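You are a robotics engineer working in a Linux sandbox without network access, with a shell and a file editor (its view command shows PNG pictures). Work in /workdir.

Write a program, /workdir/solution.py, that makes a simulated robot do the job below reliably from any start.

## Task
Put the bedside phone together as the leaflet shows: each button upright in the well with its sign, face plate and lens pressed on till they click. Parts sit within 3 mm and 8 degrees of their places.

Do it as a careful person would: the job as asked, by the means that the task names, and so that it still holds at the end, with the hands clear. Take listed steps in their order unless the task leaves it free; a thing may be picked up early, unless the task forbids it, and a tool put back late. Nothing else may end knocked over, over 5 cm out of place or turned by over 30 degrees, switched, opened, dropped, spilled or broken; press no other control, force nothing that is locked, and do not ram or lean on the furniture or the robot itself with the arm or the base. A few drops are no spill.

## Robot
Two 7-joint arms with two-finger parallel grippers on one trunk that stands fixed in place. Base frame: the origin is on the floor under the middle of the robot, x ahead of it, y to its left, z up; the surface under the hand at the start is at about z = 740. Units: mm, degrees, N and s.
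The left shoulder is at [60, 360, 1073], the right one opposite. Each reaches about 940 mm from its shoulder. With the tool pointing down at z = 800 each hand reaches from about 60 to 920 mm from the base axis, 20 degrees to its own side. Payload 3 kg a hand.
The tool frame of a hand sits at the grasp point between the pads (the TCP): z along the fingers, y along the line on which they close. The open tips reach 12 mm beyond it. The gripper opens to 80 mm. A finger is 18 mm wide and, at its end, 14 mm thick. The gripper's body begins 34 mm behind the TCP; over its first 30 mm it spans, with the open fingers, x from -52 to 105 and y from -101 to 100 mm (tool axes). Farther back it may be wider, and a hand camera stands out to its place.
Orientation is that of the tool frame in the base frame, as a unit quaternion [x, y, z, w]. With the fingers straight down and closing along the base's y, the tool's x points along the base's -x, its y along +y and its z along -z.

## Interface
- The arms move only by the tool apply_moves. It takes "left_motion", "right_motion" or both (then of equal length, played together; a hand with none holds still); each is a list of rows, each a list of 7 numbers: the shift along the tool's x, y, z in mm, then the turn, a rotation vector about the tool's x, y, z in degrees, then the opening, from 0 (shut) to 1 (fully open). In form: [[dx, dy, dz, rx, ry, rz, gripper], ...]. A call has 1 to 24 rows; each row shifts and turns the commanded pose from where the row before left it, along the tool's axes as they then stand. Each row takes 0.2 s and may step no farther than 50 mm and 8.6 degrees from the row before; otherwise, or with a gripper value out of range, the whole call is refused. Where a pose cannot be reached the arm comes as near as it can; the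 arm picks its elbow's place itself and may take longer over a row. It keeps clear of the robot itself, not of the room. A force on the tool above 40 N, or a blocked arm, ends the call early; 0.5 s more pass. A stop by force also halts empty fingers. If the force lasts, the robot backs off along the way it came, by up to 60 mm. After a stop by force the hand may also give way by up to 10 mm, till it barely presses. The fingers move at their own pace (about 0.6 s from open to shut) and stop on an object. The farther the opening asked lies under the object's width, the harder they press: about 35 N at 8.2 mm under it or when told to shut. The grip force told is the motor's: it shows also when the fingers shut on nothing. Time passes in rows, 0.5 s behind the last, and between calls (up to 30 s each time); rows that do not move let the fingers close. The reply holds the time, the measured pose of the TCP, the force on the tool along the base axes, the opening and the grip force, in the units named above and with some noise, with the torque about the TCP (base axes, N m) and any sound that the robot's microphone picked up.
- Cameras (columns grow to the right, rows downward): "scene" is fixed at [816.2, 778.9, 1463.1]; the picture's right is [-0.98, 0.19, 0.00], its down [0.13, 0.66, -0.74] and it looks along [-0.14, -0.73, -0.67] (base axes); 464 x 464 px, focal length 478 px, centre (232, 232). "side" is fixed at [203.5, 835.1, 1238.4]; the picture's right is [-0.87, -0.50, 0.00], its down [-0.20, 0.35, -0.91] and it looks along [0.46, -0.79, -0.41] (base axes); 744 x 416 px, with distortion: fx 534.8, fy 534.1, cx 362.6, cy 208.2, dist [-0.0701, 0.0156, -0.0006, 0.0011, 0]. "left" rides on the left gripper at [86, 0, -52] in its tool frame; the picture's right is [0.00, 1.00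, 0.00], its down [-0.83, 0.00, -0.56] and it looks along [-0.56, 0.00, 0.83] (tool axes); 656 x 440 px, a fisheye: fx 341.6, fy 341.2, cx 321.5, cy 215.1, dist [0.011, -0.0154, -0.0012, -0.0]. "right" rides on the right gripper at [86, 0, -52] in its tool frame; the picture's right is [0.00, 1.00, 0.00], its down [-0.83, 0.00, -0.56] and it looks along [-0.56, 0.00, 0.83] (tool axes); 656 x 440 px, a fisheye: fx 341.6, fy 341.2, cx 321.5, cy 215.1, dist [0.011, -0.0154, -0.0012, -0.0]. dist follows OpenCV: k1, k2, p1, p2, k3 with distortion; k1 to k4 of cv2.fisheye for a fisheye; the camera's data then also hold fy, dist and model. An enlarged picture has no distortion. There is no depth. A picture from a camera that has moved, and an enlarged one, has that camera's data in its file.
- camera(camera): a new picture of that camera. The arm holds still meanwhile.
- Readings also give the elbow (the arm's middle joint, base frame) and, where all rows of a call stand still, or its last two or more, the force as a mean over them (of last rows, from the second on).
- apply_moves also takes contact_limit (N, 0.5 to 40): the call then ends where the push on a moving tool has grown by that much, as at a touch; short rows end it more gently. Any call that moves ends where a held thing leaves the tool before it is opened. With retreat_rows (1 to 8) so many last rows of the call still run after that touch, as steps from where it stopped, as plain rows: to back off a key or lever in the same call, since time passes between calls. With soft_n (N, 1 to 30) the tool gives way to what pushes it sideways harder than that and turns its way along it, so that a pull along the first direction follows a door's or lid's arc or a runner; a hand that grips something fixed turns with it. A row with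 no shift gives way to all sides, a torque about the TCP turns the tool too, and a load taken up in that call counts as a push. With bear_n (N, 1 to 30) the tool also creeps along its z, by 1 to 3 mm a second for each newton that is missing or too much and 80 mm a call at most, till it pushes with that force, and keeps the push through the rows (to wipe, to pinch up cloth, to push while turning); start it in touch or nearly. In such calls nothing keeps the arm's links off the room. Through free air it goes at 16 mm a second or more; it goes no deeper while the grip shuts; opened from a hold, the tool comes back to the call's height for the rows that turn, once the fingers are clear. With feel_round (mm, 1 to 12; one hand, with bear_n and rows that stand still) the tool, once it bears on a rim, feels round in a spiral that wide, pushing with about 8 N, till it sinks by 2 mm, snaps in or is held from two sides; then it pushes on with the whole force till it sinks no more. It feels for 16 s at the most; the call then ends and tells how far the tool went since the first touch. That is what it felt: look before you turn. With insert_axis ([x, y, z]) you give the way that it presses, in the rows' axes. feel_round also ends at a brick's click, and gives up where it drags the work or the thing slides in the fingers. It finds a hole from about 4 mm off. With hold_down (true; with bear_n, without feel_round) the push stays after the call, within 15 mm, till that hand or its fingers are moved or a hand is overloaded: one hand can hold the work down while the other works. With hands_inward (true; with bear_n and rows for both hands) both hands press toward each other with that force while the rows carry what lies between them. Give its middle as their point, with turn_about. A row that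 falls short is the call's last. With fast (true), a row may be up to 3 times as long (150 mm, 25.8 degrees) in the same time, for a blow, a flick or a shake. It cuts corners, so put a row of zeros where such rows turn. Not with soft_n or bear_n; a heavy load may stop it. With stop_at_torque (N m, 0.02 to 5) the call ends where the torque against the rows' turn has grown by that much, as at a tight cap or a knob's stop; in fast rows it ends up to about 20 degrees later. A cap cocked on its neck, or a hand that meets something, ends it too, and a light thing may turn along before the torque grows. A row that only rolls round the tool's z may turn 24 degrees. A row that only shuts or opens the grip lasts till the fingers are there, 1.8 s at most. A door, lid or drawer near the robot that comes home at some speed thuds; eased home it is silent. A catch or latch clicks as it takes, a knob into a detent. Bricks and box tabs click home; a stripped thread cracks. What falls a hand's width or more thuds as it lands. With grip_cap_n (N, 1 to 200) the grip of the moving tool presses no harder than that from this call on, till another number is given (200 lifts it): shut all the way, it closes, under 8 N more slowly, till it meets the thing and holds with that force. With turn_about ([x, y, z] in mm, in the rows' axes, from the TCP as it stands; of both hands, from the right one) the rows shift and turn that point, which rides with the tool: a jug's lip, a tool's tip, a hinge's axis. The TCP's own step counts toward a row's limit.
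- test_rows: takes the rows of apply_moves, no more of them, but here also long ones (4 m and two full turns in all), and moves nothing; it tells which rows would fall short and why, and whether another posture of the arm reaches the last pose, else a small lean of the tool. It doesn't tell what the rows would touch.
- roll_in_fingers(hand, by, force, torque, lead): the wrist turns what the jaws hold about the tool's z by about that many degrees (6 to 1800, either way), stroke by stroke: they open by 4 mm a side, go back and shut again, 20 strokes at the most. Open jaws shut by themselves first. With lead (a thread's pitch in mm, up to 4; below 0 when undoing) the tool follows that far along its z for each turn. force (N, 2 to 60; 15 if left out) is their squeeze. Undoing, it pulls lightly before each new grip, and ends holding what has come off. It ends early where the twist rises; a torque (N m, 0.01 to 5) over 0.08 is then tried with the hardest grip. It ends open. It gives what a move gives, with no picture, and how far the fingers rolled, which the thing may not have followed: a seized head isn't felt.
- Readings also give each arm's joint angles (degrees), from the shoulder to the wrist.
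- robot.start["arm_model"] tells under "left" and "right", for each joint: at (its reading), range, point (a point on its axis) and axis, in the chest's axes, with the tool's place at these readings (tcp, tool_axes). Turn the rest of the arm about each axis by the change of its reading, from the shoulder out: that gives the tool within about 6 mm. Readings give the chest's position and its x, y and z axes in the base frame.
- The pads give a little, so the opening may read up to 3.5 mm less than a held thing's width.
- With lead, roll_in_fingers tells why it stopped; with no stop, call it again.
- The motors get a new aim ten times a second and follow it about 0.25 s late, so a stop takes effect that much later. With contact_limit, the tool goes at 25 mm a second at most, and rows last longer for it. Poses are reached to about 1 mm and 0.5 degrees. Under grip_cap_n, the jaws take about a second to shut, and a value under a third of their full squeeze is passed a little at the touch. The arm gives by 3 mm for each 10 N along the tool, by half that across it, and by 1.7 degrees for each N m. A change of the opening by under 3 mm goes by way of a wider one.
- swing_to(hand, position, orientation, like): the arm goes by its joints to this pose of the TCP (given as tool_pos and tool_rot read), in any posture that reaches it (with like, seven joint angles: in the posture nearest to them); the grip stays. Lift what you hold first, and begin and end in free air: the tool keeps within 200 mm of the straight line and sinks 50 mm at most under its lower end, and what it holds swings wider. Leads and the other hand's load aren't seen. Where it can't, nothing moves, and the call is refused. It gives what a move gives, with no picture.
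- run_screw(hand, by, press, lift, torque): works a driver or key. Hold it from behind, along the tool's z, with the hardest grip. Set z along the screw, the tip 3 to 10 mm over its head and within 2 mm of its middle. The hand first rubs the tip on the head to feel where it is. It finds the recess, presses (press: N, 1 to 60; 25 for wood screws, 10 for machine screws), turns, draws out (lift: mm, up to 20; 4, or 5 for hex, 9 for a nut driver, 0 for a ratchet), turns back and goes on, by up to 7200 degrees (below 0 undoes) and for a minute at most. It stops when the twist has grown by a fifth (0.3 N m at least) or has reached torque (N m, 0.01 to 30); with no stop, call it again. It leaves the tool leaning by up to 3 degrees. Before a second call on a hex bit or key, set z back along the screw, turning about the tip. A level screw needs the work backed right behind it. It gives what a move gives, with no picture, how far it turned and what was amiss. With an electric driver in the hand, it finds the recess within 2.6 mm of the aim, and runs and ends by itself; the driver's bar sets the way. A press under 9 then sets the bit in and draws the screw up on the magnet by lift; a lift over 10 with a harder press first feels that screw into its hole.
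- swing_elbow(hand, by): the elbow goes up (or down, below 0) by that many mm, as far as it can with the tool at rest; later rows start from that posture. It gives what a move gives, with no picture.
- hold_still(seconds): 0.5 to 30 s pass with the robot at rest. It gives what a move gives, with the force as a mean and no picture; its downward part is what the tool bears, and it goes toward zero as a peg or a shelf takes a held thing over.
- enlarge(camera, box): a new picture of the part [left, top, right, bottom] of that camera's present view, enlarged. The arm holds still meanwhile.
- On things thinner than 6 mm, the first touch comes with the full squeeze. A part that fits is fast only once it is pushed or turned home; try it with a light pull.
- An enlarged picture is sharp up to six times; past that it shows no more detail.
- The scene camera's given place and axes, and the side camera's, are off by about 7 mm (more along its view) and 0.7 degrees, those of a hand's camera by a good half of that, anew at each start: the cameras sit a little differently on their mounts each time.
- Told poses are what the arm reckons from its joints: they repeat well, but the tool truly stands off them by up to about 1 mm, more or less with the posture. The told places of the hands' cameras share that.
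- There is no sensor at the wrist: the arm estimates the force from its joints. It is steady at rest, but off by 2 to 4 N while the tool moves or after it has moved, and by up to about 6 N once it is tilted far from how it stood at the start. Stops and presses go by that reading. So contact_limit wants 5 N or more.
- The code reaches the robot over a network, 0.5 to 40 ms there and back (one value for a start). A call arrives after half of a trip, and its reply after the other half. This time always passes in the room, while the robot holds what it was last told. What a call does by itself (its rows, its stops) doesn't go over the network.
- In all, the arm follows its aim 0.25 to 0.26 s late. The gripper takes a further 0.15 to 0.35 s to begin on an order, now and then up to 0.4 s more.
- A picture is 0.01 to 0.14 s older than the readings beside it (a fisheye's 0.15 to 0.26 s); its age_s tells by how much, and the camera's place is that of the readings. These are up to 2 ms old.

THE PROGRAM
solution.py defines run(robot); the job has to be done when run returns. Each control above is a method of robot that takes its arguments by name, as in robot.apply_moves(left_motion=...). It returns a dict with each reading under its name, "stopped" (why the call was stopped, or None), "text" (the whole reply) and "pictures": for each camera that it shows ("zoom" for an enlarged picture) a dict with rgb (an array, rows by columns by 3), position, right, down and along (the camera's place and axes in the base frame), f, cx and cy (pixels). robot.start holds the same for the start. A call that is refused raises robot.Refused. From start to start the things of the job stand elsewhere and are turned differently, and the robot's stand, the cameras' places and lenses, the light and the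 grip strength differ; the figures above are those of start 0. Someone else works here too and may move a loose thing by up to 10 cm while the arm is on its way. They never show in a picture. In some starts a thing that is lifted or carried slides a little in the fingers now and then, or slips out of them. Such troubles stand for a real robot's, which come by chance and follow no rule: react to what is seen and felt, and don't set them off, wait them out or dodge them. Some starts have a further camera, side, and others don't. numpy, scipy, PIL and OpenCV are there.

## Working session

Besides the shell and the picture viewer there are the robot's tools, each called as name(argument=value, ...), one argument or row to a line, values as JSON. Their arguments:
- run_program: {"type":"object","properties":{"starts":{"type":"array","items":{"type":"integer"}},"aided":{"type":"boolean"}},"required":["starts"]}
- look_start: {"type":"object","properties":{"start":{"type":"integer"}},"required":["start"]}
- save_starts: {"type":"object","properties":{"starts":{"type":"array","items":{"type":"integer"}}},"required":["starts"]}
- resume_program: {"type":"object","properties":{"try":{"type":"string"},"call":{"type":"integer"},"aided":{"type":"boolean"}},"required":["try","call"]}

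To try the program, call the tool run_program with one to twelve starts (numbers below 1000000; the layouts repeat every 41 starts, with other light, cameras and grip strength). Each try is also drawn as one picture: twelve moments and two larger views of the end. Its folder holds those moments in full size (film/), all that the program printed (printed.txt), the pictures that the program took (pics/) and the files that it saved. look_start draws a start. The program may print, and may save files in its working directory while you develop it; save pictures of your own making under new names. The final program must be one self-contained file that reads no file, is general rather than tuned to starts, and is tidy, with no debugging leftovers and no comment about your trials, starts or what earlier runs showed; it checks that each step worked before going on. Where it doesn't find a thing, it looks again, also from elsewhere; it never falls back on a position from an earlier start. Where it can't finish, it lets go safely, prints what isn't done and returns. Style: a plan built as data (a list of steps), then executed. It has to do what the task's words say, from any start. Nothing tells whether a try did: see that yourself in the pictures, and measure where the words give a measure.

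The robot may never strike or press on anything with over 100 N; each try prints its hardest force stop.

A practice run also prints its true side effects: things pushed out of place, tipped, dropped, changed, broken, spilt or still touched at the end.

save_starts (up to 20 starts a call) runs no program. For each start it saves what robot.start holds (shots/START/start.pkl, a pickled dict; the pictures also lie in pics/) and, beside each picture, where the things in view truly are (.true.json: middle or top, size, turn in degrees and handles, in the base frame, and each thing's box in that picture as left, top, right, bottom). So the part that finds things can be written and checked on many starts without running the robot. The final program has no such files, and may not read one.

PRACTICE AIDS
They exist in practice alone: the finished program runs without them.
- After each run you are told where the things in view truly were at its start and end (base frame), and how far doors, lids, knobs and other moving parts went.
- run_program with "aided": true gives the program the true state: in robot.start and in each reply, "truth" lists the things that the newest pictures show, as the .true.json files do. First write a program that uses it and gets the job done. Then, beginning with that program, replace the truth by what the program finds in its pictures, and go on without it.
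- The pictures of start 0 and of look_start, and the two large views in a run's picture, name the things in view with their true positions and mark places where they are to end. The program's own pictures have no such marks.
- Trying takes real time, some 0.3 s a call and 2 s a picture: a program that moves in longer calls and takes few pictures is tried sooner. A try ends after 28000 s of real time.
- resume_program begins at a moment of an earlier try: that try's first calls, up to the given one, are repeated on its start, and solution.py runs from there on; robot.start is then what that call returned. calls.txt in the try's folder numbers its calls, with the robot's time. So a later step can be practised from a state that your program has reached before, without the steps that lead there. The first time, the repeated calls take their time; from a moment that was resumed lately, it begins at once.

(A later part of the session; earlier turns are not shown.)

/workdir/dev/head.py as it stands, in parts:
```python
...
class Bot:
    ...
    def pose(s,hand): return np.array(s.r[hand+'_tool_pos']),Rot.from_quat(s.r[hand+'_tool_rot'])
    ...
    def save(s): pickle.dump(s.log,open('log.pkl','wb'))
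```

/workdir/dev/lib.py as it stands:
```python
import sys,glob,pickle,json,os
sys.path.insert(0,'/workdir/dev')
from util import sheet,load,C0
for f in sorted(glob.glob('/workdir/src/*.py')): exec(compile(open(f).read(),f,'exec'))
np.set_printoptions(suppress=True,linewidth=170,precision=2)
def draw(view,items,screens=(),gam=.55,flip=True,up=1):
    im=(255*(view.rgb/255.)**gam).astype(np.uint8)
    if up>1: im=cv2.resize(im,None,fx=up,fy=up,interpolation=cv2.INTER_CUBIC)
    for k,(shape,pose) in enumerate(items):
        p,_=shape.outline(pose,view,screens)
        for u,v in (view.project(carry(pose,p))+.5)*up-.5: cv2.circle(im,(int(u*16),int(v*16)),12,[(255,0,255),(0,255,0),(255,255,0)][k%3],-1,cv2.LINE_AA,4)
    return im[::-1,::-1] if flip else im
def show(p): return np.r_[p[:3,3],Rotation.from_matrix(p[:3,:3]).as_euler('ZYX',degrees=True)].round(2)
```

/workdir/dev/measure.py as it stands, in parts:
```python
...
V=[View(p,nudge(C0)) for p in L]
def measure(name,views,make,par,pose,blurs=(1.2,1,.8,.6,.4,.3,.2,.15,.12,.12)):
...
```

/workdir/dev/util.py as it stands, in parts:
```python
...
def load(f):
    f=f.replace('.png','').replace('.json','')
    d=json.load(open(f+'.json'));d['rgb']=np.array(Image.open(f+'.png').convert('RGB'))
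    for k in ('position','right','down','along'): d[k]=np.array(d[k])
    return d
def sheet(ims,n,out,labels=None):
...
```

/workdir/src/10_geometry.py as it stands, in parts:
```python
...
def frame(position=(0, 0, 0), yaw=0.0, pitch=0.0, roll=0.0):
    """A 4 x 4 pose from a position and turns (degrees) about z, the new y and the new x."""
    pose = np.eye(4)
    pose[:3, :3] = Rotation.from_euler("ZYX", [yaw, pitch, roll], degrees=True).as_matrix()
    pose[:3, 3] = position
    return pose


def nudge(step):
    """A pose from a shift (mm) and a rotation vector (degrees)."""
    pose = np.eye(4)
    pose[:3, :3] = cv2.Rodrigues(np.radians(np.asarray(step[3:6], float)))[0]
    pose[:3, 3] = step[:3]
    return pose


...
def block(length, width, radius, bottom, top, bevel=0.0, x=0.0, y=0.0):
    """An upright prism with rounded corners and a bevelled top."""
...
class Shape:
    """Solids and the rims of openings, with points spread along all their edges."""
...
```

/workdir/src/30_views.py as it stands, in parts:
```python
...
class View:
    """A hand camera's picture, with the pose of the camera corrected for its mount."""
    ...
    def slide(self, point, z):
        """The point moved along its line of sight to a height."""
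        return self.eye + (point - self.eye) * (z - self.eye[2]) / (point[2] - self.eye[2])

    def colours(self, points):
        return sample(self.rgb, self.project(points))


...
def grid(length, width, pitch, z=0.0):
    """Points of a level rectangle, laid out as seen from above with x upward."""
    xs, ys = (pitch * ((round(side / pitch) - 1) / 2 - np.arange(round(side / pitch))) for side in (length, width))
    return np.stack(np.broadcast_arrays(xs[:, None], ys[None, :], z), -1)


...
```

View /workdir/pics/a.png

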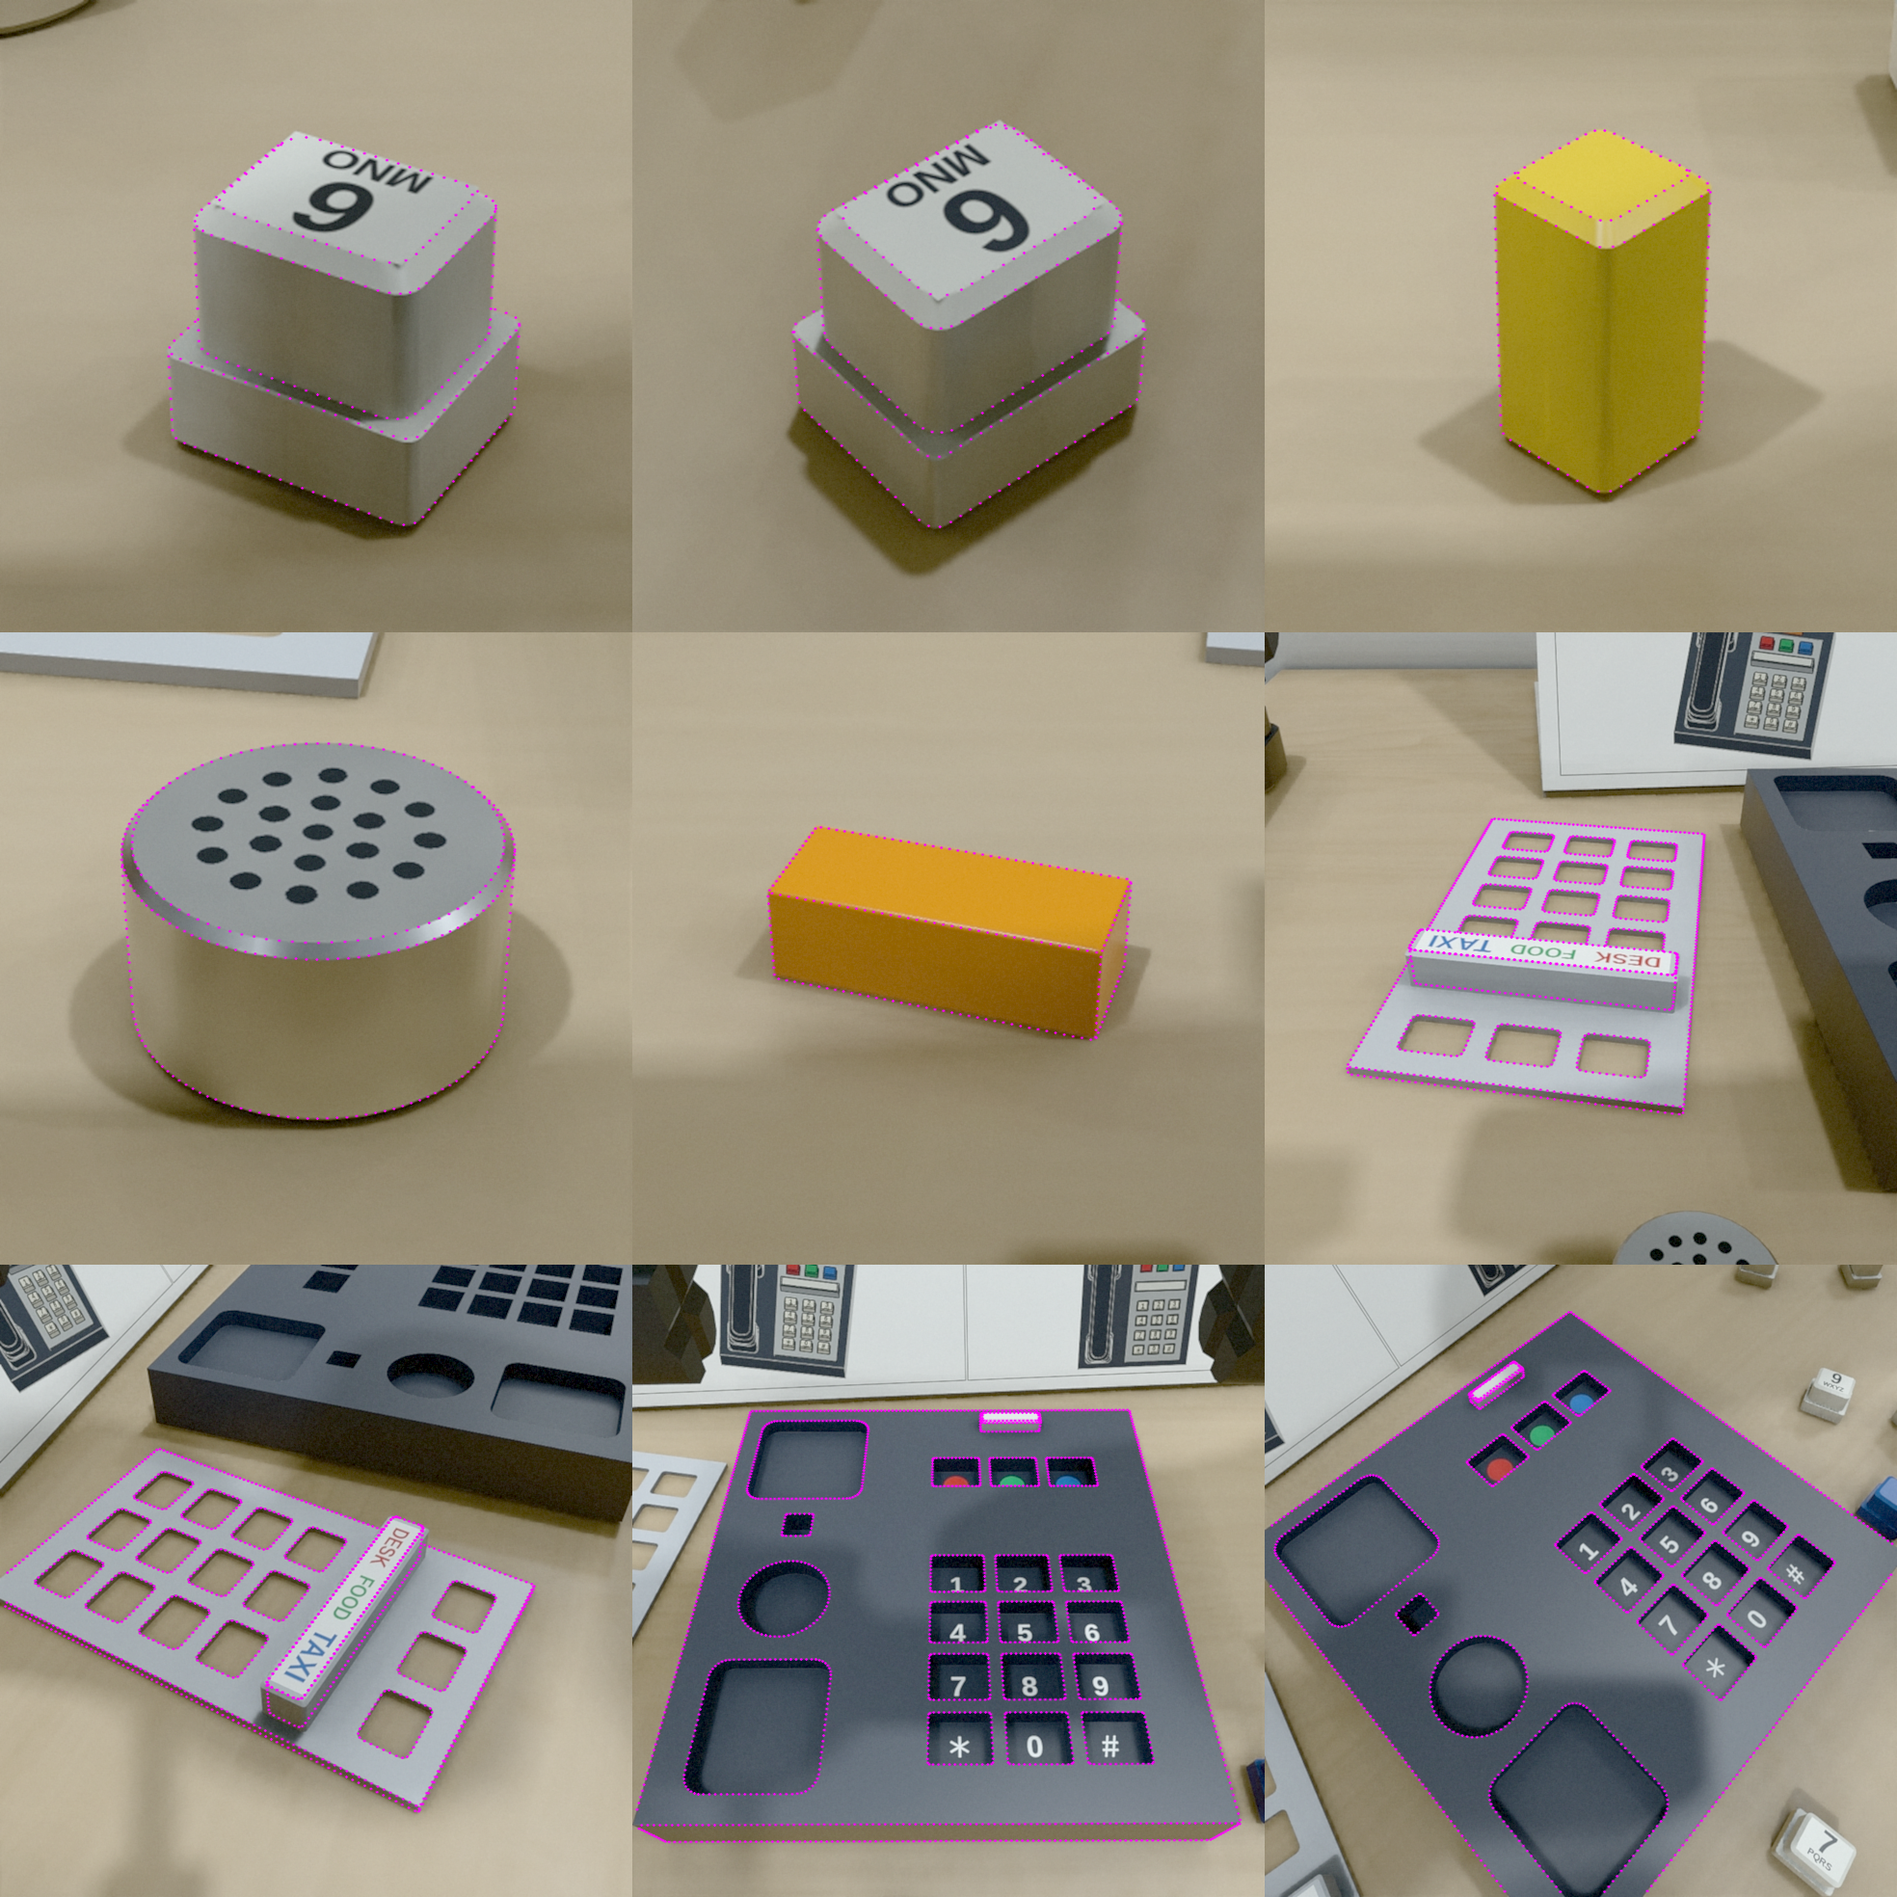

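```bash
cd /workdir; cat > dev/m2.py <<'E'
from measure import *
def ray(v,u,w):
    d=v.pose[:3,:3]@np.r_[(np.array([655-u,655-w])-v.centre)/v.focal,1];return d/norm(d)
def hit(v,u,w,z): return v.slide(v.eye+ray(v,u,w),z)
a,b=hit(V[16],990,868-656,781),hit(V[16],1010,1072-656,781);print(a,b,hit(V[17],1447-1312,918-656,781),hit(V[17],1800-1312,995-656,781))
c=(a+b)/2;yaw=np.degrees(np.arctan2(*(b-a)[1::-1]))
def hs(ex,ea,eb,r,h,bv,mx,ma,mb,L,W,R,H,b2): return Shape([block(ea,eb,r,1.5,h,bv,x=ex),block(ma,mb,r,1.5,h,bv,x=mx),block(L,W,R,h,H,b2)],(),2)
ims=measure('hs',V[15:18],hs,dict(ex=68,ea=52,eb=52,r=9,h=24,bv=1.5,mx=-68,ma=48,mb=44,L=176,W=38,R=17,H=42,b2=4),frame([c[0],c[1],739.3],yaw),(3,2,2,1.5,1.2,1,.8,.6,.4,.3,.2,.15))
sheet([i for i in ims],3,'pics/a.png')
v=View(load('runs/003_start0/pics/004_zoom'),nudge(C0))
A,B=hit(v,152,420,742),hit(v,524,400,742);print('leaflet foot',A,B,norm(A-B))
for z in (960,980,1000,1020): print(z,hit(v,159,158,z),hit(v,497,153,z),norm(hit(v,159,158,z)-hit(v,497,153,z)))
for s in range(20):
    st=pickle.load(open(f'shots/{s}/start.pkl','rb'));out=[]
    v=View(st['pictures']['scene'])
    G=grid(900,1000,4,770)+[700,50,0];im=np.log(v.colours(G)+5)
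    w=np.clip(im[...,0]-np.median(im[...,0]),-1,0).astype(np.float32)
    sc=cv2.blur(w,(62,62))-cv2.blur(w,(50,52))*1.3
    i=np.unravel_index(sc.argmax(),sc.shape);print(s,G[i][:2],end='; ')
E
python3 dev/m2.py
```

```text
[894.06  53.41 781.  ] [729.45 194.33 781.  ] [899.94 429.54 781.  ] [732.37 423.62 781.  ]
hs init [811.21 125.07 739.3  140.28   0.     0.  ] 0.15205154337027185Traceback (most recent call last):
  File "/workdir/dev/m2.py", line 8, in <module>
    ims=measure('hs',V[15:18],hs,dict(ex=68,ea=52,eb=52,r=9,h=24,bv=1.5,mx=-68,ma=48,mb=44,L=176,W=38,R=17,H=42,b2=4),frame([c[0],c[1],739.3],yaw),(3,2,2,1.5,1.2,1,.8,.6,.4,.3,.2,.15))
  File "/workdir/dev/measure.py", line 18, in measure
    sc=EdgeScan(v,sh,shifted(pose,*o),max(1,3*blur));t,w=sc.match(shifted(pose,*o),blur);S.append((sc,t,np.sqrt(w),tree.query(sc.points)[1]))
                                                         ~~~~~~~~^^^^^^^^^^^^^^^^^^^^^^^
  File "/workdir/src/30_views.py", line 91, in match
    blur = max(blur, 0.7 / self.scale)
                           ^^^^^^^^^^
AttributeError: 'EdgeScan' object has no attribute 'scale'
```

View /workdir/pics/a.png

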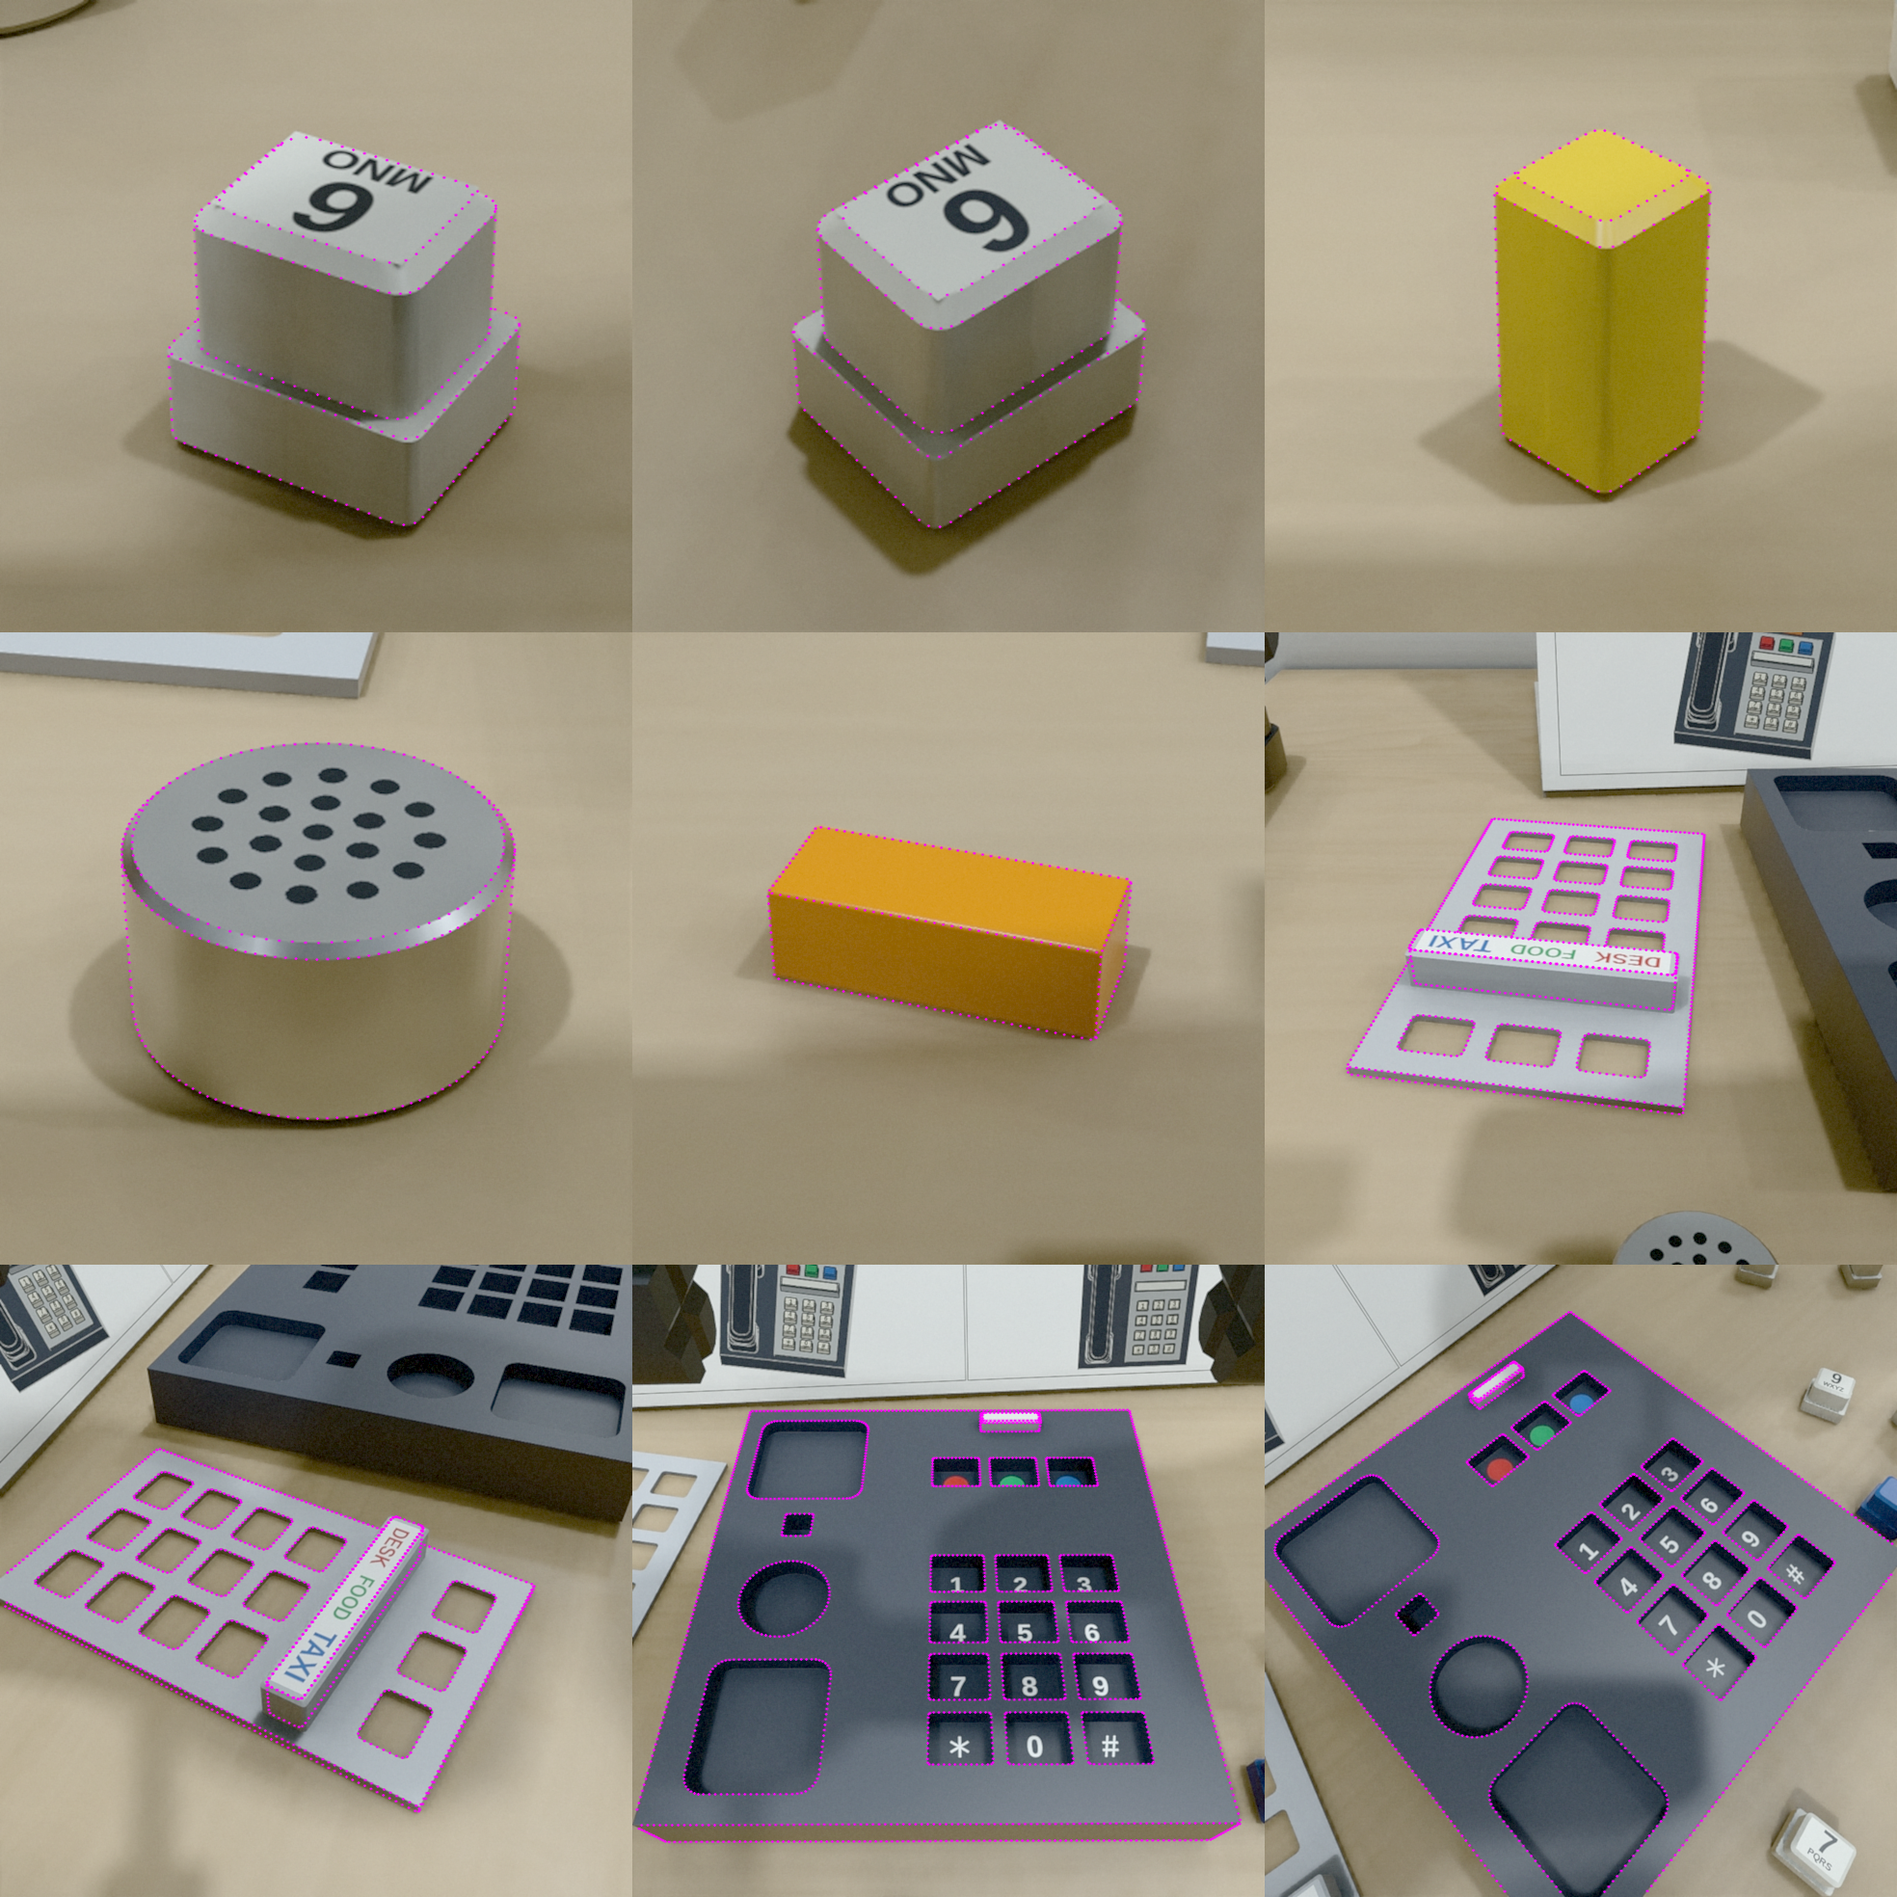

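```bash
cd /workdir; sed -i 's/hit(V\[16\],990,868-656,781),hit(V\[16\],1010,1072-656,781)/hit(V[17],1447-1312,918-656,781),hit(V[17],1800-1312,995-656,781)/' dev/m2.py; python3 dev/m2.py
```

```text
[899.94 429.54 781.  ] [732.37 423.62 781.  ] [899.94 429.54 781.  ] [732.37 423.62 781.  ]
hs init [ 817.53  425.55  739.3  -179.47    0.      0.  ] 0.17305471960556226
hs [ 819.34  423.14  737.98 -177.91    0.      0.  ] {'ex': 68.61, 'ea': 50.76, 'eb': 51.16, 'r': 11.6, 'h': 24.59, 'bv': -0.33, 'mx': -67.98, 'ma': 47.43, 'mb': 43.09, 'L': 180.23, 'W': 37.92, 'R': 14.23, 'H': 40.99, 'b2': 4.9} rms 0.121 offs 0.14
leaflet foot [876.07 261.83 742.  ] [ 900.66 -167.8   742.  ] 430.3321176304761
960 [1412.67  443.54  960.  ] [1473.69 -361.59  960.  ] 807.4398470668956
980 [1258.21  375.54  980.  ] [1308.1 -282.8  980. ] 660.2270019155657
1000 [1103.75  307.54 1000.  ] [1142.51 -204.   1000.  ] 513.0141567642354
1020 [ 949.28  239.54 1020.  ] [ 976.93 -125.21 1020.  ] 365.8013116129054
0 [372. 380.]; 1 [632. 120.]; 2 [624.  52.]; 3 [720.  92.]; 4 [712.  24.]; 5 [776.  32.]; 6 [620. 112.]; 7 [788. 128.]; 8 [768.  56.]; 9 [784. 124.]; 10 [ 432. -304.]; 11 [656. 136.]; 12 [644.  -8.]; 13 [704. -56.]; 14 [652.  60.]; 15 [832. 116.]; 16 [696.  -8.]; 17 [716.  -4.]; 18 [796.  84.]; 19 [732.  40.]; 
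```

```bash
cd /workdir; python3 -c "
from PIL import Image
im=Image.open('pics/a.png')
W=Image.new('RGB',(1800,700))
W.paste(im.crop((260,120,520,470)).resize((520,700),Image.BICUBIC),(0,0))
W.paste(im.crop((910,180,1110,530)).resize((400,700),Image.BICUBIC),(520,0))
W.paste(im.crop((1400,170,1840,520)).resize((880,700),Image.BICUBIC),(920,0))
W.point(lambda v:255*(v/255)**.7).save('pics/b.png')"
```

```text
(no output)
```

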